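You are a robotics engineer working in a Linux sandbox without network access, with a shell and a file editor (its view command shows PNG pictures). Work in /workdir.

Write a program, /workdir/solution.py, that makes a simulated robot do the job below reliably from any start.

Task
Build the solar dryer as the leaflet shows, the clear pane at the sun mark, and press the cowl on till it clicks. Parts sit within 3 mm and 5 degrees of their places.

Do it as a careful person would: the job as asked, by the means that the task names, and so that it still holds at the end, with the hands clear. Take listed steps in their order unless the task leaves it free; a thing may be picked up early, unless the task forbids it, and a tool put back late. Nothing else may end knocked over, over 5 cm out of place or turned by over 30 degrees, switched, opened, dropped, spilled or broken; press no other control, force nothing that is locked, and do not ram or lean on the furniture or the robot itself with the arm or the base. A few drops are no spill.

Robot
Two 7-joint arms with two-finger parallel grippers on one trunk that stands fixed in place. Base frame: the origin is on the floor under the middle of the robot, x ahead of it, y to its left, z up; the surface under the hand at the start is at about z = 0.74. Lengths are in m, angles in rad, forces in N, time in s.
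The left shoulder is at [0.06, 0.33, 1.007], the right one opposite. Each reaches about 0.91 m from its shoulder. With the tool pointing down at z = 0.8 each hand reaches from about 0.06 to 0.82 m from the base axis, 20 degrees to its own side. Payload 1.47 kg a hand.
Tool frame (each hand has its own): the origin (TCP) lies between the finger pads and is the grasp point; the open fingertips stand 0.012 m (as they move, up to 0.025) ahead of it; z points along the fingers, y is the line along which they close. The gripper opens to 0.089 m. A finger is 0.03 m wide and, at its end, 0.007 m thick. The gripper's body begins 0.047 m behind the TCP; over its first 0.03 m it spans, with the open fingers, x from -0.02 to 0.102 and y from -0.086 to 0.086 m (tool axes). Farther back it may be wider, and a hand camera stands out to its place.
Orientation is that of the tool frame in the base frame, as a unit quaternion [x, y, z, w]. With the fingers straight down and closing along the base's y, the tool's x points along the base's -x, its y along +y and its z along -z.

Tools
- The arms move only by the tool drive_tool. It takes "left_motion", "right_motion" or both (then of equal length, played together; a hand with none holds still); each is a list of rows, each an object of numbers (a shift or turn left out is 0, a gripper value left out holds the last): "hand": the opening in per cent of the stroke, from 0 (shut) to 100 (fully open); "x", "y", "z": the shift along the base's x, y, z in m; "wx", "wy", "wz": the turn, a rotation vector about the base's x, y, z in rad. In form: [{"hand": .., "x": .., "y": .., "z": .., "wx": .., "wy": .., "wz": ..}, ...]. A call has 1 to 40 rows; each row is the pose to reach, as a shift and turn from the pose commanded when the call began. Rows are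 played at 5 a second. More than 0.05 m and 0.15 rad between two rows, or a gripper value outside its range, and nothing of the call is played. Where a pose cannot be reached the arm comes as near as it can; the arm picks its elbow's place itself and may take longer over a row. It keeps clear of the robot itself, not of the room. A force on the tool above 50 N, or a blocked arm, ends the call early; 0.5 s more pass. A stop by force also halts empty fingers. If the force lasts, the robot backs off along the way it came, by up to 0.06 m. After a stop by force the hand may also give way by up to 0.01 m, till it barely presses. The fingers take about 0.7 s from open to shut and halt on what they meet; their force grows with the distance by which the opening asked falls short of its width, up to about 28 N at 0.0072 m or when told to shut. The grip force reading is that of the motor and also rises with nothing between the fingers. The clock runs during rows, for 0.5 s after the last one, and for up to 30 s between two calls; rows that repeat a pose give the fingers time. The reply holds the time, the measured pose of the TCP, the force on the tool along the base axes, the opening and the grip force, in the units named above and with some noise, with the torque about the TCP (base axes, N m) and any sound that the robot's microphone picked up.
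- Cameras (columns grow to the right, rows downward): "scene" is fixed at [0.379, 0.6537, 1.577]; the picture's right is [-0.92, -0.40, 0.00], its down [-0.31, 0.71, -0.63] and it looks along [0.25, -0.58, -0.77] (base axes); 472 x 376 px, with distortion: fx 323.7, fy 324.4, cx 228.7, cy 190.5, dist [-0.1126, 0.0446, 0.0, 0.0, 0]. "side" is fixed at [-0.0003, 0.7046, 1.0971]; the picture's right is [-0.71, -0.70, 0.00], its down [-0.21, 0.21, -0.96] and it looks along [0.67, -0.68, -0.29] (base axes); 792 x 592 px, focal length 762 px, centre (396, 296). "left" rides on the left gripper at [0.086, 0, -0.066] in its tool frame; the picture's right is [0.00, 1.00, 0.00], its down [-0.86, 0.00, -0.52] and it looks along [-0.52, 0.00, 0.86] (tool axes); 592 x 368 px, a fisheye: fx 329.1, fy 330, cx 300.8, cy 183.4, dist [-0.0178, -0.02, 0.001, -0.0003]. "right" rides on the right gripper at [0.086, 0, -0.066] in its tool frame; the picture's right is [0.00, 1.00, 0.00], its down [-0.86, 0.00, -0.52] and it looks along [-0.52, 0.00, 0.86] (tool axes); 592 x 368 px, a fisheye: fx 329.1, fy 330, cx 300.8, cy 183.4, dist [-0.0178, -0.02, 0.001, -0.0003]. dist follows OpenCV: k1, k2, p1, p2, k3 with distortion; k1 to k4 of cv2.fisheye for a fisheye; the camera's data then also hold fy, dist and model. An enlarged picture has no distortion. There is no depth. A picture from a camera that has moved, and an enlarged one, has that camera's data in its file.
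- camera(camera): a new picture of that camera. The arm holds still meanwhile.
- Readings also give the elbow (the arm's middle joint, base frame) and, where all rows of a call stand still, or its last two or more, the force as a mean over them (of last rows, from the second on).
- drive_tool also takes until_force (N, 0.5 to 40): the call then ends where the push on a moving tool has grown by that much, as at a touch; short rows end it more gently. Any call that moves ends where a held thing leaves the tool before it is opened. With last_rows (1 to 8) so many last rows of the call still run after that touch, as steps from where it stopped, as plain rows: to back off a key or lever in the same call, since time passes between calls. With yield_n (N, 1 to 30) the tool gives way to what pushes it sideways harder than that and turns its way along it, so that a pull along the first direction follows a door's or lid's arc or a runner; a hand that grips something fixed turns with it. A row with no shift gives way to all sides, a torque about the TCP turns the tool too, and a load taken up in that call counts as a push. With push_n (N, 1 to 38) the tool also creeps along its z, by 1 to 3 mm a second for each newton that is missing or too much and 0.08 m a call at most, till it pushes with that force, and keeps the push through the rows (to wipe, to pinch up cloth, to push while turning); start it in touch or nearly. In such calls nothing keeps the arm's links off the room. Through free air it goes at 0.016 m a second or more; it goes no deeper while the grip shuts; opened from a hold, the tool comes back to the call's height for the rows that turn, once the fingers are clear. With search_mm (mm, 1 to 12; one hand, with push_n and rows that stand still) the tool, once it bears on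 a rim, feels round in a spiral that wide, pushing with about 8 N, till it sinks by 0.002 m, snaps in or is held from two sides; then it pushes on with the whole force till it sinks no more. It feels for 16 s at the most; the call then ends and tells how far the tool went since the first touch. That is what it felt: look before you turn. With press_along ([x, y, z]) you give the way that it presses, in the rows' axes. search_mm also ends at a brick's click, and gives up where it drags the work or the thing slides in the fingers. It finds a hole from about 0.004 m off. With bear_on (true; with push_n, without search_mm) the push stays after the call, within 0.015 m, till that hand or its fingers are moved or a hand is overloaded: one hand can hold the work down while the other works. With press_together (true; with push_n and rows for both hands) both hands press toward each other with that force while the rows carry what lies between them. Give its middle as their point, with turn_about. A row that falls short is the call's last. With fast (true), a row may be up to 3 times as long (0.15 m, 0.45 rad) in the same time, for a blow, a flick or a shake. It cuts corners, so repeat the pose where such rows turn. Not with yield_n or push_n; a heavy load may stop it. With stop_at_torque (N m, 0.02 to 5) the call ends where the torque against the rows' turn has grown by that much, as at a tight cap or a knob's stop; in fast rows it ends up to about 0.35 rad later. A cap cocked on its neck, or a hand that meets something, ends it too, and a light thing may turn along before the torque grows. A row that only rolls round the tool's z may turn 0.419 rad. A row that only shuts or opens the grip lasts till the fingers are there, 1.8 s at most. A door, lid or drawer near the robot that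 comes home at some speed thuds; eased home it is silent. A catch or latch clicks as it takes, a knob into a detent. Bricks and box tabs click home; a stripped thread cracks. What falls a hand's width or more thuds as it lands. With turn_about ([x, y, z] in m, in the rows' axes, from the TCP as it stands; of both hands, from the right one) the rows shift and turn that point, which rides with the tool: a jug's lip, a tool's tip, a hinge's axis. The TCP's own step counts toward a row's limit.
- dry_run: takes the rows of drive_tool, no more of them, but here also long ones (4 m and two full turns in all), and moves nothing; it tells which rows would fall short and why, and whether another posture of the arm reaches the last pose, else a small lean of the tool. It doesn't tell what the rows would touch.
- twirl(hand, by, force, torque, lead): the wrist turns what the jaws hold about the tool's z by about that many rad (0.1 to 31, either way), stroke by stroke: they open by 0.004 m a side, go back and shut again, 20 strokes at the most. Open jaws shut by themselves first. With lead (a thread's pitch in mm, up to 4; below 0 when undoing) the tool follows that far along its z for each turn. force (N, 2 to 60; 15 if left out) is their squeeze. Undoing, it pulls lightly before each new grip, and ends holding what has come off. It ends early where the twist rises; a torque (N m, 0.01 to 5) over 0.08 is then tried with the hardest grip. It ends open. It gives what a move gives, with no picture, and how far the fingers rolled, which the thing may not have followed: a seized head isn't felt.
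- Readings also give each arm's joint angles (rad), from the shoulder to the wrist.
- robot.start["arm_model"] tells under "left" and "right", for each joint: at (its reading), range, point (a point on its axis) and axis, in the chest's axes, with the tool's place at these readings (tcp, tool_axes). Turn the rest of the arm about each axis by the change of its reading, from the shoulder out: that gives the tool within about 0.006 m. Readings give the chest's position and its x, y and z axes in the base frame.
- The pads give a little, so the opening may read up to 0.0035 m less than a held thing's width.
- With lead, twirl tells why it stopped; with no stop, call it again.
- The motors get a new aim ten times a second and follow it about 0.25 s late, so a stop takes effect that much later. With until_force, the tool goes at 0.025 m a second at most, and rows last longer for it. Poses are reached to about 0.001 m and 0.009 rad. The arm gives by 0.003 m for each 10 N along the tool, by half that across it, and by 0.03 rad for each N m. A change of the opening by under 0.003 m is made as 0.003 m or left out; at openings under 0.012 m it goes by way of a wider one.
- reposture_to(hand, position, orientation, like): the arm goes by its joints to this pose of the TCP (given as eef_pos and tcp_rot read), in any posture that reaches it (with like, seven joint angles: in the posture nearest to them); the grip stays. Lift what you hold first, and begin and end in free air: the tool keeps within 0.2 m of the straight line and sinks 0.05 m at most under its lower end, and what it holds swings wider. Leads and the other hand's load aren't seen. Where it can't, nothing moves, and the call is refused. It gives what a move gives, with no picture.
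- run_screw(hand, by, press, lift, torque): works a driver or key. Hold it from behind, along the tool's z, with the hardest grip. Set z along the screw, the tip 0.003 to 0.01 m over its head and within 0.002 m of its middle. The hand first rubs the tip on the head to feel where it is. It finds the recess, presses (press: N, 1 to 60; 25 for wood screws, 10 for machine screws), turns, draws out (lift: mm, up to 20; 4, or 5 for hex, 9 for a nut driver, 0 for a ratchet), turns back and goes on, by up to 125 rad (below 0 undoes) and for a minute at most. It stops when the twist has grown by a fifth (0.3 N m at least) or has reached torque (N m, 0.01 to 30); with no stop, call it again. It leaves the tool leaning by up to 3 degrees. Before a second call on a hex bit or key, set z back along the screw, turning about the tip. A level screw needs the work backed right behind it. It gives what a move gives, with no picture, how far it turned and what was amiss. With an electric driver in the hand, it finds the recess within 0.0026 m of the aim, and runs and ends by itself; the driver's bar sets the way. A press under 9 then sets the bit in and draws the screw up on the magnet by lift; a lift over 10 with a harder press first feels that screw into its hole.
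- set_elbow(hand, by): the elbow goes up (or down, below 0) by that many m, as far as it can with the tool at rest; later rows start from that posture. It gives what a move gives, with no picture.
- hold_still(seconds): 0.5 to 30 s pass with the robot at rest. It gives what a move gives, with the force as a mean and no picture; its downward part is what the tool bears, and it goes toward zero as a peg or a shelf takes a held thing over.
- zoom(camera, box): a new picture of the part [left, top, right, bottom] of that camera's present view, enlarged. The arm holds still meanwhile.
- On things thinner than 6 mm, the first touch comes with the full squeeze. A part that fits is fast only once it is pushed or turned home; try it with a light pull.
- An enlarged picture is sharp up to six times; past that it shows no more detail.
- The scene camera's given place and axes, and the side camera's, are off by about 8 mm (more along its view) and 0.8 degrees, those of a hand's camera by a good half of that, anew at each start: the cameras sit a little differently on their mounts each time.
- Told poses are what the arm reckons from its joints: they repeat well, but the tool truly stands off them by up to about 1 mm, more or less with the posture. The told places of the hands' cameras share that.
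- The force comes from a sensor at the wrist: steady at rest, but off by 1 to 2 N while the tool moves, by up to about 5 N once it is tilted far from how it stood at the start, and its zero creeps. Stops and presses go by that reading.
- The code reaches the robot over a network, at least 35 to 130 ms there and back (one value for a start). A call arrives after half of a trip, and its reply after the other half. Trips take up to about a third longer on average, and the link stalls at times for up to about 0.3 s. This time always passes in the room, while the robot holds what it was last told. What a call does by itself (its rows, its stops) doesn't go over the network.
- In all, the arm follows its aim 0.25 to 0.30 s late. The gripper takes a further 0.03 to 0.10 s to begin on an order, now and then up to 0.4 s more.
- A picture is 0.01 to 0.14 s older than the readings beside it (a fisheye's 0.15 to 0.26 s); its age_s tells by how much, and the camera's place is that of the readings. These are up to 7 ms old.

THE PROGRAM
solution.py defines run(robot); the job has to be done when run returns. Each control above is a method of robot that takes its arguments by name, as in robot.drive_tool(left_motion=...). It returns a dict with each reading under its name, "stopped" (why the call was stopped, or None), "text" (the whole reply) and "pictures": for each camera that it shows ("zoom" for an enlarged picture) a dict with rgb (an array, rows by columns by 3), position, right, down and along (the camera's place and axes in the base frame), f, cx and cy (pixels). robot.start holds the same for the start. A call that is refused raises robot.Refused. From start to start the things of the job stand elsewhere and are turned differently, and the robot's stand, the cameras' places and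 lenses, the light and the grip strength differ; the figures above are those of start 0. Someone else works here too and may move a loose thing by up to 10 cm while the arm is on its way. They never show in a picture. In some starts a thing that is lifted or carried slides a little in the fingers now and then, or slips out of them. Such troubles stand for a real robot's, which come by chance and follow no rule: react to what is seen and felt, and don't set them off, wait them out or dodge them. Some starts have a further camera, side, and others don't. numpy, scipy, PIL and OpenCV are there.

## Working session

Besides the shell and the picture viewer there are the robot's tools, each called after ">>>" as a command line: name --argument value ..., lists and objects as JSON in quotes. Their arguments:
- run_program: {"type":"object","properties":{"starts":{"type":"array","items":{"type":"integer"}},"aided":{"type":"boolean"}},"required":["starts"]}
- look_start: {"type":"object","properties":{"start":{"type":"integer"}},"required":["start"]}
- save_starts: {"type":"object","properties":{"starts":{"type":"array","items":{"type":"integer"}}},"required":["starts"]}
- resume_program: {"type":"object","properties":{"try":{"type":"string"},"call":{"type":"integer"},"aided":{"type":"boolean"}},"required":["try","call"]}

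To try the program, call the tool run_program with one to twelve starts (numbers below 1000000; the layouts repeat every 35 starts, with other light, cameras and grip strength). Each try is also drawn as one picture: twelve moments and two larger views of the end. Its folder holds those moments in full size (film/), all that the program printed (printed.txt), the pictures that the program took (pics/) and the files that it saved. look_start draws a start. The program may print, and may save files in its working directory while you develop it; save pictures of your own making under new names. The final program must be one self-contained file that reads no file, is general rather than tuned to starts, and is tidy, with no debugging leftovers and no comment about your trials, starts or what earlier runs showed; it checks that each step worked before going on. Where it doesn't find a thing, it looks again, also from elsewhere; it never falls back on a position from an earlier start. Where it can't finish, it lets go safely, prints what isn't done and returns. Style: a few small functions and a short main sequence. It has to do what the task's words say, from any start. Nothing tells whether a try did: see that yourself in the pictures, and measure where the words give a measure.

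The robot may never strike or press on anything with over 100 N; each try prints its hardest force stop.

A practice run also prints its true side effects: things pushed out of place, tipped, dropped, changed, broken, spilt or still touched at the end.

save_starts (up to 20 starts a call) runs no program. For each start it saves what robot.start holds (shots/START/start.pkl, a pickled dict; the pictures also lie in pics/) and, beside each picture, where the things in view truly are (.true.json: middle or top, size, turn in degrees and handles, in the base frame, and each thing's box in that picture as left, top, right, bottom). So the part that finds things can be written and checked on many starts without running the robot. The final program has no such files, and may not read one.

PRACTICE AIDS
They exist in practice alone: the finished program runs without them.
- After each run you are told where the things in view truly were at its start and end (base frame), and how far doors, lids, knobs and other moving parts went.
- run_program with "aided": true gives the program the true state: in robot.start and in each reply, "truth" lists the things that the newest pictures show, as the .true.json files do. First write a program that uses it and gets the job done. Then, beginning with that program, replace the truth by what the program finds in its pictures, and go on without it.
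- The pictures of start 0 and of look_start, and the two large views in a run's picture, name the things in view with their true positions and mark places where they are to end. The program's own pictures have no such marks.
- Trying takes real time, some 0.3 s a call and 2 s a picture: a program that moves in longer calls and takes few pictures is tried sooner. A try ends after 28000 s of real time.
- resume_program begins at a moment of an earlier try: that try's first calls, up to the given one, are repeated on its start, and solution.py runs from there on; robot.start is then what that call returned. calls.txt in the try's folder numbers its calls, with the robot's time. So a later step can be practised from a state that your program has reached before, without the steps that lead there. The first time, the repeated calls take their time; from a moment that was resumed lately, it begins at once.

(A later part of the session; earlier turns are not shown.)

```bash
cd /workdir && cat src/6_bench.py src/7_plan.py
```

```text
# ---------------------------------------------------------------- what is where

class Bench:
    """The two arms and what is known of the table."""

    def __init__(self, robot):
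        self.arms, self.things = [Arm(robot, "left"), Arm(robot, "right")], []
        self.atlas = self.table = self.heights = None

    def other(self, arm):
        return self.arms[arm is self.arms[0]]

    def all(self, shape):
        return [thing for thing in self.things if thing.shape is shape]

    @property
    def base(self):
        return self.all(BASE)[0]

    def look(self, arm, points=None):
        view = arm.picture(points)
        view.hands = [each.hand() for each in self.arms]
        return view

    def gap(self, thing, ignore=()):
        """How near a thing comes to the table, to the strange things and to the known ones."""
        points = apply(thing.pose, thing.shape.points)
        heights = self.heights[self.atlas.cells(points)]
        over = points[:, 2] - TABLE - heights
        gaps = [thing.gap(other) for other in self.things if other not in ignore]
        return min(*gaps, over[heights > 0].min(initial=0.05), 0.05 if over.min() > -0.002 else over.min())

    def arm_gap(self, arm, q, others=None):
        """How near the arm's links come to any thing and to the other arm's links."""
        limbs, other = arm.limbs(q), self.other(arm)
        others = other.limbs(other.joints) if others is None else others
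        over = (limbs[:, 2] - TABLE - self.heights[self.atlas.cells(limbs)]).min()
        return min(np.linalg.norm(limbs[:, None] - others, axis=2).min() - 0.14,
                   min(over, *[thing.gap_to(limbs, 0.11) for thing in self.things]) - 0.06)


ON_TABLE, ROUGHLY = (6, 6, 0, 0, 0, 5), (14, 14, 0, 0, 0, 9)


def level(T):
    return flat(T[0, 3], T[1, 3], TABLE, yaw_of(T))


def spot(bench, atlas, thing, guesses=(), count=3):
    """Puts the thing, with its riders, at the likeliest of the places that the atlas offers. Returns the score."""
    found = []
    for colour_score, T in [*guesses, *atlas.search(thing, bench.things, count)]:
        thing.pose = T
        found.append((colour_score * fit(atlas.views, thing, bench.things, ROUGHLY, riders=True), thing.pose))
    score, thing.pose = max(found, key=lambda each: each[0])
    return score


def survey(bench):
    """Pictures of the whole table from both hands."""
    views = []
    for arm in bench.arms:
        for x, y, tilt in ((0.45, 0.12, 35), (0.58, 0.3, 48), (0.45, 0.45, 35)):
            fly(bench, arm, tool((x, y * arm.sign, 1.15), 0, tilt))
            views.append(bench.look(arm))
        park(bench, arm)
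    return views


def take_stock(bench, views):
    """Finds every part, and what else stands on the table."""
    bench.atlas = Atlas(views)
    for shape, slots in ((ROOF, ()), (RACK, RACK_SLOTS), (STAND, STAND_SLOTS), (SIEVE, ()), (SIEVE, ()),
                         (STONE, ()), (COWL, ()), (PIPE, ()), (THERMOMETER, ())):
        thing = Thing(shape)
        bench.things += [thing, *[Thing(part, local, thing) for part, local in slots]]
        spot(bench, bench.atlas, thing)
    bench.table, bench.heights = bench.atlas.ground(bench.things)


def calibrate(bench, arm):
    """Finds how the arm's camera sits on its mount, from the base seen from several sides."""
    base, seen = bench.base, []
    first, heading = base.pose, arm.heading_to(base.pose[:3, 3])
    for x, y, z, turn, tilt in ((-0.1, 0, 0.26, 0, 35), (-0.12, 0.1, 0.29, -10, 40), (-0.03, 0.06, 0.28, -70, 31),
                                (-0.02, 0, 0.28, 0, 15), (-0.03, -0.06, 0.28, 70, 31), (-0.12, -0.1, 0.29, 10, 40)):
        poses = [flat(*first[:3, 3], heading) @ tool((x - back, y, z), turn, tilt) for back in np.arange(0, 0.2, 0.02)]
        fly(bench, arm, next((T for T in poses if arm.strain(T) < 1), poses[-1]))
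        view = bench.look(arm, apply(first, BASE.corners * 1.15))
        fit([view], base, bench.things, (20, 20, 12, 0.5, 0.5, 4))
        if fit([view], base, bench.things, (3, 3, 3, 2, 2, 1)) > 0.55:
            seen.append((view, view.project(base.corners)))
        base.pose = first
    park(bench, arm)
    if len(seen) < 4:
        return False

    def misses(x):
        corners = apply(first @ flat(x[6], x[7], 0, x[8]), BASE.corners)
        return np.concatenate([x[:6] * 100] + [(view.project(corners, view.told @ pose(x[:3], x[3:6])) - uv).ravel()
                                               for view, uv in seen])

    x = least_squares(misses, np.zeros(9), loss="soft_l1", x_scale="jac").x
    arm.eye_error, base.pose = pose(x[:3], x[3:6]), first @ flat(x[6], x[7], 0, x[8])
    turn_right_way([view for view, _ in seen], base, bench.things)
    return True


def get_bearings(bench):
    """Finds the base, calibrates both cameras on it, and finds the parts."""
    for arm in bench.arms:
        park(bench, arm)
    bench.things = [Thing(BASE)]
    for _ in range(3):
        views = survey(bench)
        if spot(bench, Atlas(views), bench.base) > 0.2 and all(calibrate(bench, arm) for arm in bench.arms):
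            return take_stock(bench, views)
    raise Trouble("the base was not found")


def sight(bench, arm, thing):
    """Looks for the thing around its last known place, from where the arm is. Returns whether it is there."""
    root = thing.root
    last = level(root.pose)
    atlas = Atlas([bench.look(arm)], *[(c - 0.13, c + 0.13) for c in last[:2, 3]])
    if spot(bench, atlas, root, count=2) < 0.15:
        root.pose = last
        return False
    if root.shape.ways != 1 or root.shape.alike > 1 or root.shape in (STAND, RACK):
        step = 180 if root.shape not in (PIPE, COWL, THERMOMETER) else 1
        root.pose = root.pose @ flat(yaw=step * round((yaw_of(last) - yaw_of(root.pose)) / step))
    return inspect(bench, arm, thing)


def inspect(bench, arm, thing):
    """Measures the thing's pose in an enlarged picture. Returns whether it is there."""
    root = thing.root
    views = [bench.look(arm, np.vstack([thing.corners + d for d in ([0.008, 0.008, 0], [-0.008, -0.008, 0])]))]
    score = fit(views, root, bench.things, ON_TABLE, riders=True)
    for rider in bench.all(POST) if thing.shape is POST else [thing]:
        if rider.rides_on(root) and rider.shape.alike > 1:
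            turn_right_way(views, rider, bench.things)
    if thing is not root or thing.shape.alike > 1:
        score = fit(views, thing, bench.things, (2, 2, 0, 0, 0, 4) if thing is root else (3, 2, 0.5, 1.5, 0.5, 1.5))
    return score > 0.2


# ---------------------------------------------------------------- choosing grips and ways

def grips(width, tip, play, spots):
    """Tool poses in a part's frame that pinch it at these (x, y, heading) with the fingertips down at `tip` (mm)."""
    found = []
    for (x, y, heading), tilt in itertools.product(spots, (0, 10, 18, 26, 34, 42, 50)):
        z = tip + 16 * np.sin(np.radians(tilt)) + 8 * np.cos(np.radians(tilt))
        T = tool(np.array([x, y, z]) * MM, heading, tilt) @ flat(z=0.008 - fingertip(width * MM))
        found.append((T, ((tilt - 15) / 50) ** 2))
    return SimpleNamespace(width=width * MM, opening=(width + play) * MM, poses=found)


def around(step):
    return [(0, 0, heading) for heading in range(0, 360, step)]


GRIPS = {
    BASE: grips(59.2, 22.6, 20, around(180)), STONE: grips(48, 6, 20, around(180)), POST: grips(24, 116, 14, around(90)),
    WALL: grips(4, 104, 22, around(180)), PANEL: grips(4, 104, 22, around(180)), PANE: grips(4.6, 110, 22, around(180)),
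    SIEVE: grips(10, 5, 18, [(x * turn, y, 90 - 90 * turn) for y in (-51.2, 51.2) for turn in (1, -1) for x in (0, 15)]),
    ROOF: grips(46, 8, 20, around(15)), PIPE: grips(34, 32, 20, around(20)), COWL: grips(50, 10, 20, around(20)),
    THERMOMETER: grips(38, 29.5, 20, around(15))}


class Seat:
    """Where a part belongs: its pose on a carrier, how deep it goes in, and the parts that guide it."""

    def __init__(self, name, shape, carrier, local, depth=0, guides=(), way=None):
        self.name, self.shape, self.carrier, self.local = name, shape, carrier, local
        self.depth, self.guides, self.part = depth * MM, guides, None
        self.way = [UP * (self.depth + 0.015)] if way is None else way

    @property
    def pose(self):
        return self.carrier.pose @ self.local if self.carrier else self.local

    def turns(self):
        ways = self.shape.ways or 18
        return [flat(yaw=360 * k / ways) for k in range(ways)]

    def stations(self, turn):
        """The part's poses on its way in, the seated one last."""
        return [self.pose @ flat(*offset) @ turn for offset in [*self.way, (0, 0, 0)]]


def crowding(bench, plan, rest, ignore):
    """The cost of the tight places in a plan; infinite if the hand or the arm would touch something."""
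    arm, thing, grip = plan.arm, plan.thing, GRIPS[plan.thing.shape]
    pick, *stations = [T @ plan.grasp for T in (thing.pose, *rest)]
    poses = [(pick, grip.opening), (raised(pick, 0.04), grip.opening), (raised(pick, 0.1), grip.opening),
             (stations[-1], grip.width + 0.012), (raised(stations[0], 0.05), grip.width), (stations[0], grip.width)]
    cost = 0.0
    for T, width in poses:
        gap = min(bench.gap(arm.hand(T, width), [thing, plan.seat.carrier, *ignore]),
                  bench.arm_gap(arm, arm.posture(T)) if arm.posture(T) is not None else 0.05)
        if gap < 0.001:
            return np.inf
        cost = max(cost, ramp(gap, 0.012, 0.0))
    return cost


def choose(bench, things, seat, ignore=()):
    """The best way to bring one of these things to the seat, or None."""
    plans = []
    for arm, thing, turn in itertools.product(bench.arms, things, seat.turns()):
        stations = seat.stations(turn)
        lift = 0.03 if thing.shape is BASE else 0.05 if thing.shape is STONE else max(0.1, thing.shape.height)
        for grasp, cost in GRIPS[thing.shape].poses:
            pick, put = thing.pose @ grasp, stations[-1] @ grasp
            cost += (arm.strain(pick, raised(pick, lift)) + abs(arm.wrist_yaw(put) - arm.wrist_yaw(pick)) / 900
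                     + 0.15 * (distance(raised(arm.pose, pick[2, 3] - arm.pose[2, 3]), pick) > 0.1
                               or angle(arm.pose, pick) > 13))
            if cost < np.inf:
                cost += arm.strain(put, stations[0] @ grasp, raised(stations[0] @ grasp, 0.03))
                plans.append(SimpleNamespace(arm=arm, thing=thing, seat=seat, turn=turn, grasp=grasp, cost=cost))
    best = None
    for plan in sorted(plans, key=lambda plan: plan.cost):
        if plan.cost >= (best.cost if best else 4):
            break
        plan.cost += crowding(bench, plan, seat.stations(plan.turn), ignore)
        if plan.cost < (best.cost if best else 4):
            best = plan
    return best


def lifted(arm, T, z):
    """T raised toward the height z as far as the arm reaches."""
    poses = [raised(T, by) for by in np.linspace(max(0, z - T[2, 3]), 0, 6)]
    return next((P for P in poses if arm.posture(P) is not None), T)


def roomiest(ways, room, enough):
    """The first of the ways that has room enough, or else the one with the most."""
    tried = []
    for way in ways:
        tried.append((room(way), way))
        if tried[-1][0] >= enough:
            break
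    return max(tried, key=lambda each: each[0])[1]


def fly(bench, arm, goal, width=STROKE):
    """Takes the empty hand to the goal, over whatever is in the way."""
    def room(way):
        postures = [arm.posture(T) for T in way]
        if bench.heights is None or any(q is None for q in postures):
            return 0.0
        return min(min(bench.gap(arm.hand(arm.forward(q)[0], width)), bench.arm_gap(arm, q))
                   for q in np.linspace(*postures, 14))

    ways = ((lifted(arm, arm.aim, z), lifted(arm, goal, z)) for z in np.arange(0.98, 1.23, 0.04))
    start, end = roomiest(ways, room, 0.04)
    if distance(start, arm.aim) > 0.002:
        arm.move(start)
    if abs(arm.width - width) > 0.01:
        arm.move(width=width, rest=2)
    there = arm.swing(end) or arm.swing(arm.home) and arm.swing(end) or arm.move(end)
    if not (there and (distance(end, goal) < 0.001 or arm.move(goal))):
        raise Trouble(f"the {arm.side} arm did not get through")


def park(bench, arm):
    if distance(arm.aim, arm.home) > 0.01:
        fly(bench, arm, arm.home)


def route(arm, start, end):
    """Tool poses along a straight way, turned the way round that the wrist can follow."""
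    yaw = arm.wrist_yaw(end) - arm.wrist_yaw(start)
    count = int(max(distance(start, end) / 0.025, abs(yaw) / 7)) + 1
    poses = []
    for part in np.linspace(0, 1, count + 1):
        T = flat(yaw=yaw * part) @ between(start, flat(yaw=-yaw) @ end, part)
        T[:3, 3] = start[:3, 3] + (end[:3, 3] - start[:3, 3]) * part
        poses.append(T)
    return poses


def carrying_way(bench, arm, thing, goal):
    """The lowest way for the hand and the held thing to above the goal that clears everything."""
    load = [t for t in bench.things if t.rides_on(thing)]

    def room(way):
        return min(min(bench.gap(Thing(thing.shape, T @ thing.local), load), bench.gap(arm.hand(T), load),
                       0.05 if arm.posture(T) is not None else 0.0) for T in way)

    ways = (route(arm, lifted(arm, arm.aim, z), lifted(arm, goal, max(z, goal[2, 3])))
            for z in arm.aim[2, 3] + np.arange(0.005, 0.33, 0.025))
    return roomiest(ways, room, 0.018)


def lookouts(bench, plan):
    """Poses, the best first, from which the idle hand sees the held part at its seat and is not in the way."""
    worker, thing, arm = plan.arm, plan.thing, bench.other(plan.arm)
    way = [T @ inv(thing.local) for T in plan.seat.stations(plan.turn)]
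    way = [between(a, b, part) for a, b in zip(way, [*way[1:], raised(way[-1], 0.12)]) for part in (0, 0.5, 1)]
    hands = [worker.hand(T, STROKE) for T in way]
    limbs = np.vstack([worker.limbs(q) for q in [worker.joints, *map(worker.posture, way)] if q is not None])
    middle, options = (thing.corners.mean(0) + bench.base.pose[:3, 3] + UP * 0.06) / 2, []
    for azimuth, polar, under in itertools.product(range(0, 360, 20), (30, 42, 54), (False, True)):
        toward = flat(yaw=azimuth)[:3, :3] @ [np.sin(np.radians(polar)), 0, np.cos(np.radians(polar))]
        T = tool((0, 0, 0), azimuth, 25 - polar) if under else tool((0, 0, 0), azimuth + 180, polar + 25)
        T[:3, 3] = middle + 0.34 * toward - T[:3, :3] @ arm.mount[:3, 3]
        cost, hand, q = arm.strain(T) + 1.5 * (1 - abs(toward @ worker.pose[:3, 1])), arm.hand(T), arm.posture(T)
        if cost < 3 and min(bench.arm_gap(arm, q, limbs), bench.gap(hand), *map(hand.gap, hands)) > 0.04:
            in_sight = [len(edges_in_sight([thing], scene, (T @ arm.mount)[:3, 3])[0])
                        for scene in ([*bench.things, worker.hand()], [])]
            options.append((cost + 2 * (1 - in_sight[0] / in_sight[1]), T))
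    return [T for _, T in sorted(options, key=lambda each: each[0])]
```

```bash
cd /workdir && cat src/8_steps.py dev/debug.py
```

```text
# ---------------------------------------------------------------- taking and carrying

def find_again(bench, thing):
    """Searches the whole table for a thing that is not where it was."""
    if spot(bench, Atlas(survey(bench)), thing.root) < 0.15:
        raise Trouble(f"the {thing.shape.name} was not found")


def approach(bench, things, seat):
    """Brings a hand over one of the things and looks at it. Returns the plan for it, or None if there is none."""
    plan = choose(bench, things, seat)
    for _ in range(6):
        if plan is None:
            return None
        arm, thing, pick = plan.arm, plan.thing, plan.thing.pose @ plan.grasp
        park(bench, bench.other(arm))
        fly(bench, arm, lifted(arm, pick, max(0.98, pick[2, 3] + 0.13)))
        there = sight(bench, arm, thing)
        if not there:
            find_again(bench, thing)
        plan = choose(bench, [thing], seat) or choose(bench, things, seat)
        if there and plan and plan.arm is arm and plan.thing is thing:
            if distance(pick, thing.pose @ plan.grasp) < 0.03 and angle(pick, thing.pose @ plan.grasp) < 20:
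                return plan
    raise Trouble(f"the {things[0].shape.name} could not be made out")


def holds(arm, thing):
    return abs(arm.width - GRIPS[thing.shape].width + 0.0007) < 0.003


def let_go(arm, thing, carrier=None):
    thing.attach(carrier)
    arm.move(width=GRIPS[thing.shape].width + 0.012, rest=2)
    arm.move(raised(arm.aim, 0.04), step=0.01)
    arm.move(lifted(arm, arm.aim, arm.aim[2, 3] + 0.07))
    arm.move(width=STROKE, rest=2)


def draw_out(arm, thing, unloaded):
    """Lifts the held part out of its slot. It is set upright first, or the holder would jam on it and come along."""
    waist = thing.pose @ flat(z=0.008)
    for lean in (0, 2, -2, 0):
        upright = flat(*waist[:3, 3], yaw_of(waist)) @ pose(w=(np.radians(lean), 0, 0)) @ flat(z=-0.008)
        arm.move(upright @ inv(thing.local), step=0.003)
        arm.move(raised(arm.aim, 0.021), step=0.003, rest=3)
        if arm.load - unloaded < 1.6:
            return True
        arm.move(raised(arm.aim, -0.021), step=0.003)
    return False


def take(plan):
    """Grips the thing and lifts it a little."""
    arm, thing, holder = plan.arm, plan.thing, plan.thing.carrier
    pick = thing.pose @ plan.grasp
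    arm.move(raised(pick, arm.aim[2, 3] - pick[2, 3]), width=GRIPS[thing.shape].opening, rest=2)
    there = arm.steer(raised(pick, 0.045), np.zeros(3), rest=2)
    unloaded = arm.load
    if there and arm.follow(pick, step=0.005, force=7) or distance(arm.pose, pick) < 0.002:
        arm.move(width=0, rest=4)
    if holds(arm, thing):
        thing.carrier, thing.local = arm, inv(plan.grasp)
        if draw_out(arm, thing, unloaded) if holder else arm.move(raised(arm.aim, 0.02), step=0.005):
            return
        thing.attach(holder)
    arm.move(width=GRIPS[thing.shape].opening, rest=2)
    arm.move(raised(arm.aim, 0.08), step=0.015)
    raise Trouble(f"the {thing.shape.name} was not gripped")


def carry(bench, arm, thing, goal):
    """Takes the held thing to the pose `goal`, and comes down on it by feel."""
    goal = goal @ inv(thing.local)
    way = carrying_way(bench, arm, thing, goal)
    for T in [*way[:-1:12], way[-1]]:
        if not (arm.move(T, step=0.03) or holds(arm, thing) and arm.swing(T)) or not holds(arm, thing):
            raise Trouble(f"the {thing.shape.name} was not carried through")
    arm.lag = np.zeros(3)
    if arm.aim[2, 3] > goal[2, 3] + 0.04:
        arm.move(raised(goal, 0.03), step=0.025)
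    if not arm.move(goal, step=0.005, force=6):
        arm.move(raised(arm.aim, 0.015))


def set_down(bench, plan):
    """Moves a thing to another place on the table."""
    arm, thing = plan.arm, plan.thing
    take(plan)
    carry(bench, arm, thing, plan.seat.stations(plan.turn)[0])
    arm.move(raised(arm.aim, -0.025), step=0.002, force=4)
    let_go(arm, thing)
    thing.pose = level(thing.pose)
    if not sight(bench, arm, thing):
        find_again(bench, thing)


def on_table(shape, T):
    return Seat("table", shape, None, T)


def free_places(bench, thing, near, turns=(0,), keep_off=()):
    """Places on the table with room for the thing and for a hand, the nearest first."""
    grid = np.array(list(itertools.product(np.arange(0.3, 0.72, 0.025), np.arange(-0.66, 0.62, 0.025))))
    for xy in grid[np.argsort(np.linalg.norm(grid - near, axis=1))]:
        probes = [Thing(thing.shape, flat(*xy, TABLE, yaw_of(thing.pose) + turn)) for turn in turns]
        poses = [probe.pose for probe in probes if bench.table[bench.atlas.cells(probe.corners)].all()
                 and min([bench.gap(probe, [thing]), *[probe.gap(other) for other in keep_off]]) > 0.03]
        if poses:
            yield poses


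def shift_aside(bench, thing, keep_off):
    for poses in itertools.islice(free_places(bench, thing, thing.pose[:2, 3], (0, 45, -45, 90), keep_off), 8):
        for T in poses:
            plan = approach(bench, [thing], on_table(thing.shape, T))
            if plan:
                return set_down(bench, plan)
    raise Trouble(f"there is no room for the {thing.shape.name}")


def bring_nearer(bench, thing, seat):
    """Sets a thing down where, and turned as, it can be taken to its seat in one go."""
    start, side = thing.pose, np.sign(thing.pose[1, 3])
    for poses in itertools.islice(free_places(bench, thing, (0.55, 0.33 * side), range(0, 360, 45)), 0, 60, 3):
        for T in sorted(poses, key=lambda T: angle(T, seat.pose)):
            there = Thing(thing.shape, T)
            if choose(bench, [thing], on_table(thing.shape, T)) and choose(bench, [there], seat, [thing]):
                plan = approach(bench, [thing], on_table(thing.shape, T))
                if plan:
                    return set_down(bench, plan)
    raise Trouble(f"the {thing.shape.name} is out of reach")


# ---------------------------------------------------------------- the base

SITE = Shape("site", [box(110, 90, (0, 190)), box(70, (-195, -90), (45, 190))])
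ROOM = {SIEVE: (0.015, 0.7), STONE: (0.02, 0.6), ROOF: (0.015, 2), PIPE: (0.045, 1), COWL: (0.04, 1),
        THERMOMETER: (0.04, 3)}


def choose_site(bench):
    """Where the base can stand with its sun mark to the robot and within both arms' reach, and what is in the way."""
    base, options = bench.base, []
    poses = [flat(x, y, TABLE, yaw) for x in np.arange(0.4, 0.611, 0.015) for y in np.arange(-0.18, 0.121, 0.015)
             for yaw in (-90, -100, -80)]
    for T in [base.pose, *poses]:
        cost = ((T[0, 3] - 0.5) / 0.09) ** 2 + ((T[1, 3] + 0.01) / 0.12) ** 2 + (wrapped(yaw_of(T) + 90) / 22) ** 2
        options.append((cost - 0.7 * (T is base.pose), Thing(SITE, T)))
    best = (np.inf, None, [])
    for cost, site in sorted(options, key=lambda each: each[0]):
        if cost >= best[0]:
            break
        if bench.table[bench.atlas.cells(apply(site.pose, BASE.corners))].all() and bench.gap(site, bench.things) > 0.01:
            near = [t for t in bench.things if t is not base and site.gap(t) < ROOM.get(t.shape, [0.025])[0]]
            cost += sum(ROOM.get(t.shape, [0, np.inf])[1] for t in near)
            best = min(best, (cost, site, near), key=lambda each: each[0])
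    if best[1] is None:
        raise Trouble("there is no room for the base")
    return best[1:]


def set_up_base(bench):
    """Turns the base's sun mark to the robot, so that the sieves can be slid in."""
    for _ in range(8):
        site, in_the_way = choose_site(bench)
        if in_the_way:
            shift_aside(bench, in_the_way[0], [site])
        elif distance(site.pose, bench.base.pose) < 0.008 and angle(site.pose, bench.base.pose) < 4:
            return
        else:
            plan = approach(bench, [bench.base], on_table(BASE, site.pose))
            if plan is None:
                break
            set_down(bench, plan)
    raise Trouble("the base could not be set up")


# ---------------------------------------------------------------- fitting parts

def leaflet(bench):
    """The seats of all parts, in the leaflet's order."""
    base, roof = bench.base, bench.all(ROOF)[0]

    def at(x, y, z, yaw=0):
        return flat(x * MM, y * MM, z * MM, yaw)

    posts = [Seat("post", POST, base, at(x, y, 8, 90 * k), 14) for k, (x, y) in enumerate(CORNERS)]
    front_left, front_right, back_right, back_left = posts
    slide = [np.array([0, -0.148, 0.005]), UP * 0.005]
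    pipe = Seat("pipe", PIPE, roof, at(0, 0, 6), 20)
    return [Seat("stone", STONE, base, at(0, 0, 22.3), 4), back_right, back_left, front_right, front_left,
            Seat("right runner wall", WALL, base, at(85, 0, 22, 90), 140, [front_right, back_right]),
            Seat("left runner wall", WALL, base, at(-85, 0, 22, -90), 140, [front_left, back_left]),
            Seat("black panel", PANEL, base, at(0, 65, 22), 140, [back_left, back_right]),
            Seat("lower sieve", SIEVE, base, at(0, 0, 22 + RUNNERS[0]), 0, posts, slide),
            Seat("upper sieve", SIEVE, base, at(0, 0, 22 + RUNNERS[1]), 0, posts, slide),
            Seat("clear pane", PANE, base, at(0, -65, 22), 140, [front_left, front_right]),
            Seat("roof", ROOF, base, at(0, 0, 162), 12, posts), pipe,
            Seat("cowl", COWL, roof, at(0, 0, 65), 11, [pipe]),
            Seat("thermometer", THERMOMETER, roof, at(*DIAL_HOLE, -21.5), 27.5)]


def guided(seat):
    """The seat's pose, moved and turned as the tops of its guides stand."""
    if not seat.guides:
        return seat.pose
    top = UP * (0.154 if seat.guides[0].shape is POST else PIPE.height)
    due, real = (np.array([apply(each.pose, top)[:2] @ [1, 1j] for each in things])
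                 for things in (seat.guides, [guide.part for guide in seat.guides]))
    shift = real.mean() - due.mean()
    turn = np.angle(np.vdot(due - due.mean(), real - real.mean()) + 1e-12, deg=True)
    return shifted(seat.pose @ flat(yaw=turn), (shift.real, shift.imag, 0))


def look_at_dryer(bench, arm, thing):
    """Pictures from both hands, brought into line on the dryer, which is placed as this arm sees it."""
    base, points = bench.base, np.vstack([bench.base.corners, thing.corners])
    views = [bench.look(each, points) for each in (arm, bench.other(arm))]
    base.pose = level(base.pose)
    if fit(views, base, bench.things, (4, 4, 0, 0, 0, 2), riders=True) < 0.3:
        return None
    for view in views:
        before = base.pose
        if fit([view], base, bench.things, (2, 2, 2, 0.4, 0.4, 0.4), riders=True) < 0.45:
            base.pose = before
        elif view.arm is not arm:
            view.told, base.pose = before @ inv(base.pose) @ view.told, before
    return views


def measure(bench, plan):
    """Measures the seat, and how the part lies in the hand."""
    arm, thing, seat = plan.arm, plan.thing, plan.seat
    views = look_at_dryer(bench, arm, thing)
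    if views is None:
        raise Trouble("the dryer is not where it was")
    for part in [guide.part for guide in seat.guides] + [seat.carrier] * (seat.carrier is not bench.base):
        fit(views, part, bench.things, (1, 1, 0.3, 0.4, 0.4, 0.6))
    slid = [raised(thing.pose, -by) for by in (0, 0.008, 0.016, 0.024)]
    if likeliest(thing, slid, lambda: fit(views, thing, bench.things, (6, 1, 6, 1, 5, 1), about=arm.pose)) < 0.3:
        raise Trouble(f"the {thing.shape.name} was not seen in the hand")


def probes(count, pitch):
    """Small sideways shifts, winding outward."""
    return np.array([pitch * np.sqrt(k) * np.array([np.cos(2.4 * k), np.sin(2.4 * k), 0]) for k in range(count)])


def lower_in(plan, goal, shifts):
    """Feels the held part into the mouth of its seat and down to the bottom. Returns whether it got there."""
    arm, thing, depth = plan.arm, plan.thing, plan.seat.depth
    foot = thing.local[:3, 3]

    def at(height, shift):
        return shifted(goal, shift + UP * height) @ inv(thing.local)

    def height():
        return thing.pose[2, 3] - goal[2, 3]

    for shift in shifts:
        arm.steer(at(depth + 0.003, shift), foot, step=0.004, force=6)
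        arm.follow(at(depth - 0.005, shift), step=0.001, force=4)
        if height() < depth - 0.003:
            break
        arm.move(raised(arm.aim, 0.004))
    else:
        return False
    if height() > 0.006:
        arm.follow(at(0.004, shift), step=0.005, force=9)
    arm.follow(at(-0.004, shift), step=0.001, force=6)
    return height() < 0.002 or thing.shape is COWL


def slide_in(plan, goal, shifts):
    """Slides the held sieve in over its runners and sets it down. Returns whether it got there."""
    arm, thing = plan.arm, plan.thing
    outside, inside = plan.seat.way

    def at(offset):
        return goal @ inv(plan.turn) @ flat(*offset) @ plan.turn @ inv(thing.local)

    for shift in shifts * [1, 0, 0]:
        arm.steer(at(outside + shift), thing.local[:3, 3], step=0.004, force=6)
        if (arm.follow(at(outside + shift + [0, 0.03, 0]), step=0.002, force=4)
                and arm.follow(at(inside + shift), step=0.005, force=5)):
            arm.follow(at(shift - UP * 0.004), step=0.001, force=3)
            return abs(thing.pose[2, 3] - goal[2, 3]) < 0.004
        arm.follow(at(outside + shift), step=0.015)
    return False


def press_cowl(bench, plan):
    """Presses on the cowl's top with the fingertips. Returns whether it clicked."""
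    arm, cowl = plan.arm, plan.thing
    top = apply(cowl.pose, UP * COWL.height)
    T = min((tool(top + UP * fingertip(0), heading, 0) for heading in range(0, 360, 15)),
            key=lambda T: arm.strain(T) + angle(T, arm.pose) / 300)
    arm.move(raised(T, arm.aim[2, 3] - T[2, 3]), width=0, rest=3)
    arm.steer(raised(T, 0.008), np.zeros(3), step=0.015)
    arm.follow(raised(T, -0.03), step=0.001, force=38)
    clicked = "click" in arm.reply["text"]
    arm.move(raised(T, 0.07), step=0.015)
    arm.move(width=STROKE, rest=2)
    return clicked


def is_seated(bench, plan):
    """Whether both cameras show the part in its place."""
    thing, seat = plan.thing, plan.seat
    views = look_at_dryer(bench, plan.arm, thing)
    if views is None or fit(views, thing, bench.things, (3, 3, 3, 1.5, 1.5, 2)) < 0.3:
        return False
    turn_right_way(views, thing, bench.things)
    crooked = min(angle(seat.pose @ turn, thing.pose) for turn in seat.turns()) if thing.shape.ways else lean_of(thing.pose)
    return distance(seat.pose, thing.pose) < 0.0025 and crooked < 4


def put_in(bench, plan):
    arm, thing, seat = plan.arm, plan.thing, plan.seat
    carry(bench, arm, thing, seat.stations(plan.turn)[0])
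    for T in lookouts(bench, plan)[:3]:
        with contextlib.suppress(Trouble):
            fly(bench, bench.other(arm), T)
            break
    for count in (1, 3, 7, 7):
        measure(bench, plan)
        if (slide_in if thing.shape is SIEVE else lower_in)(plan, guided(seat) @ plan.turn, probes(count, 0.0007)):
            return let_go(arm, thing, seat.carrier)
        arm.move(seat.stations(plan.turn)[0] @ inv(thing.local), step=0.01)
    raise Trouble(f"the {seat.name} did not go in")


def mount(bench, seat, taken):
    """Fetches the part for a seat and puts it in."""
    things = [thing for thing in bench.all(seat.shape) if thing not in taken]
    plan = approach(bench, things, seat)
    if plan is None:
        bring_nearer(bench, things[0], seat)
        plan = approach(bench, things, seat)
    take(plan)
    put_in(bench, plan)
    seat.part = plan.thing
    if seat.shape is COWL:
        press_cowl(bench, plan)
    if not is_seated(bench, plan):
        print(f"the {seat.name} does not sit right")
    park(bench, bench.other(plan.arm))


def run(robot):
    bench = Bench(robot)
    try:
        get_bearings(bench)
        set_up_base(bench)
        seats = leaflet(bench)
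        for seat in seats:
            mount(bench, seat, [each.part for each in seats])
    except Trouble as trouble:
        print(f"Not finished: {trouble}.")
    for arm in bench.arms:
        park(bench, arm)


# ================================================================ development only
import pickle as _pk, re as _re, traceback as _tb
np.set_printoptions(precision=2, suppress=True, linewidth=200)
_S = SimpleNamespace(n=0, t=0.0, truth=None, bench=None, hook=None, rec=None)
def show(T): return ' '.join(f'{v:.1f}' for v in np.r_[T[:3, 3] * 1000, np.degrees(Rotation.from_matrix(T[:3, :3]).as_euler('xyz'))])
def log(*a): print(f'[{_S.n} {_S.t:.0f}s]', *a, flush=True)
class Recorder:
    def __init__(s, robot):
        s.robot, s.start, s.Refused = robot, robot.start, robot.Refused
        s.items = []; s.dump(('start', {}, robot.start))
    def dump(s, item):
        name, kw, r = item
        if isinstance(r, dict) and name != 'start' and r.get('pictures'):
            r = dict(r, pictures={k: {a: b for a, b in p.items() if a != 'rgb'} for k, p in r['pictures'].items()})
        s.items.append((name, kw, r))
    def __getattr__(s, name):
        def call(**kw):
            _S.n += 1
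            try: r = getattr(s.robot, name)(**kw)
            except s.Refused as e:
                s.dump((name, kw, str(e))); log('REFUSED', name, str(e)[:150]); raise
            s.dump((name, kw, r)); _S.t = r.get('t', _S.t); _S.truth = r.get('truth')
            if r.get('stopped'): 'changed by as much' in r['stopped'] or log('  stopped:', str(r['stopped'])[:150])
            for l in r['text'].split('\n'):
                if not _re.match(r'(t|left_|right_|chest|left joints|right joints|stopped in row)', l) and name not in ('camera', 'zoom'): log('  TEXT', l[:170])
            for k in r:
                if 'sound' in k and r[k]: log('  SOUND', r[k])
            return r
        return call
def _wrap(name, before=None, after=None):
    f = globals()[name]
    def g(*a, **k):
        c = before(*a, **k) if before else None
        r = f(*a, **k)
        if after: after(r, c, *a, **k)
        return r
    globals()[name] = g
def _fit_after(r, c, views, thing, scene, spread, about=None, riders=False):
    A = c if about is None else about
    _S.fits[-1].update(score=r, result=thing.pose)
    if spread != ROUGHLY and _S.n > 42 and not _S.quiet: log(f'    fit#{len(_S.fits) - 1}', thing.shape.name, '+' * riders, ''.join(v.arm.side[0] for v in views), f'{r:.2f} d=', show(inv(A) @ thing.pose @ inv(c) @ A))
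_S.fits = []; _S.quiet = False; _S.pics = 0
_pic = Arm.picture
def _picture(self, *a, **k):
    v = _pic(self, *a, **k); _S.pics += 1; v.n = _S.pics; return v
Arm.picture = _picture
def _fit_before(views, thing, scene, spread, about=None, riders=False):
    ts = list(scene) + [thing] * (thing not in scene)
    _S.fits.append(dict(n=_S.n, views=[dict(n=v.n, side=v.arm.side, eye=v.eye, lens={k: x for k, x in v.lens.items() if k != 'rgb'}, hands=[(h.pose, h.shape.points[:, 1].max(), getattr(h, 'w', 0.089)) for h in v.hands]) for v in views],
        scene=[(t.shape.name, t.pose, ts.index(t.carrier) if t.carrier in ts else None) for t in ts], thing=ts.index(thing), spread=spread, about=about, riders=riders))
    return thing.pose.copy()
_hand = Arm.hand
def _hand2(self, T=None, width=None):
    h = _hand(self, T, width); h.w = round(float(np.clip(self.width if width is None else width, 0, STROKE)), 3); return h
Arm.hand = _hand2
_wrap('fit', _fit_before, _fit_after)
_wrap('spot', lambda b, at, t, *a, **k: t.pose.copy(), lambda r, c, b, at, t, *a, **k: log('  spot', t.shape.name, f'{r:.2f}', show(t.pose), f'moved {distance(c, t.pose) * 1000:.0f}'))
def _lk(r, c, thing, poses, score):
    _S.quiet = False
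    if len(_S.fits) > c[0]: log(f'    fit#{c[0]}.. best', thing.shape.name, f'{r:.2f} d=', show(inv(c[1]) @ thing.pose))
def _lk0(thing, poses, score): _S.quiet = True; return len(_S.fits), thing.pose.copy()
_wrap('likeliest', _lk0, _lk)
_wrap('calibrate', None, lambda r, c, b, arm: log('calibrate', arm.side, r, show(arm.eye_error), '| base', show(b.base.pose)))
def _plan(r, c, b, things, seat, *a):
    if not r: return log('  plan', seat.name, None)
    p, q = r.thing.pose @ r.grasp, seat.stations(r.turn)[-1] @ r.grasp
    log('  plan', seat.name, r.arm.side, f'cost {r.cost:.2f} pick', (p[:3, 3] * 1000).round(), f'hd {yaw_of(p):.0f} tilt {180 - lean_of(p):.0f} put', (q[:3, 3] * 1000).round(), f'hd {yaw_of(q):.0f}')
_wrap('choose', None, _plan)
_wrap('choose_site', None, lambda r, c, b: log('site', show(r[0].pose), [t.shape.name for t in r[1]]))
_wrap('mount', lambda b, seat, *a: log('MOUNT', seat.name))
_wrap('take', None, lambda r, c, p: log('  took, width', p.arm.width))
_wrap('draw_out', None, lambda r, c, arm, t, u: log(f'  drawn {r} load {arm.load - u:.2f}'))
_wrap('lookouts', None, lambda r, c, *a: log('  lookout', len(r), r and show(r[0])))
def _in(r, c, p, goal, *a): log('  IN', p.seat.name, r, 'rel goal', show(inv(goal) @ p.thing.pose), 'F', p.arm.reading('contact_force'), 'calls', _S.n - c)
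_wrap('lower_in', lambda *a: _S.n, _in); _wrap('slide_in', lambda *a: _S.n, _in)
_wrap('is_seated', None, lambda r, c, b, p: log('  SEATED', p.seat.name, r, show(inv(p.seat.pose @ p.turn) @ p.thing.pose)))
_wrap('press_cowl', None, lambda r, c, b, p: log('  PRESS', r))
_wrap('carrying_way', None, lambda r, c, b, arm, t, goal: log(f'  way z {r[0][2, 3]:.3f} {r[-1][2, 3]:.3f} n {len(r)}'))
_run = run
def run(robot):
    rec = Recorder(robot)
    try: _run(rec)
    except Exception: log('EXC', _tb.format_exc()[-900:])
    with open('rec.pkl', 'wb') as f: _pk.dump(dict(calls=rec.items, fits=_S.fits), f)
    log('END')
```

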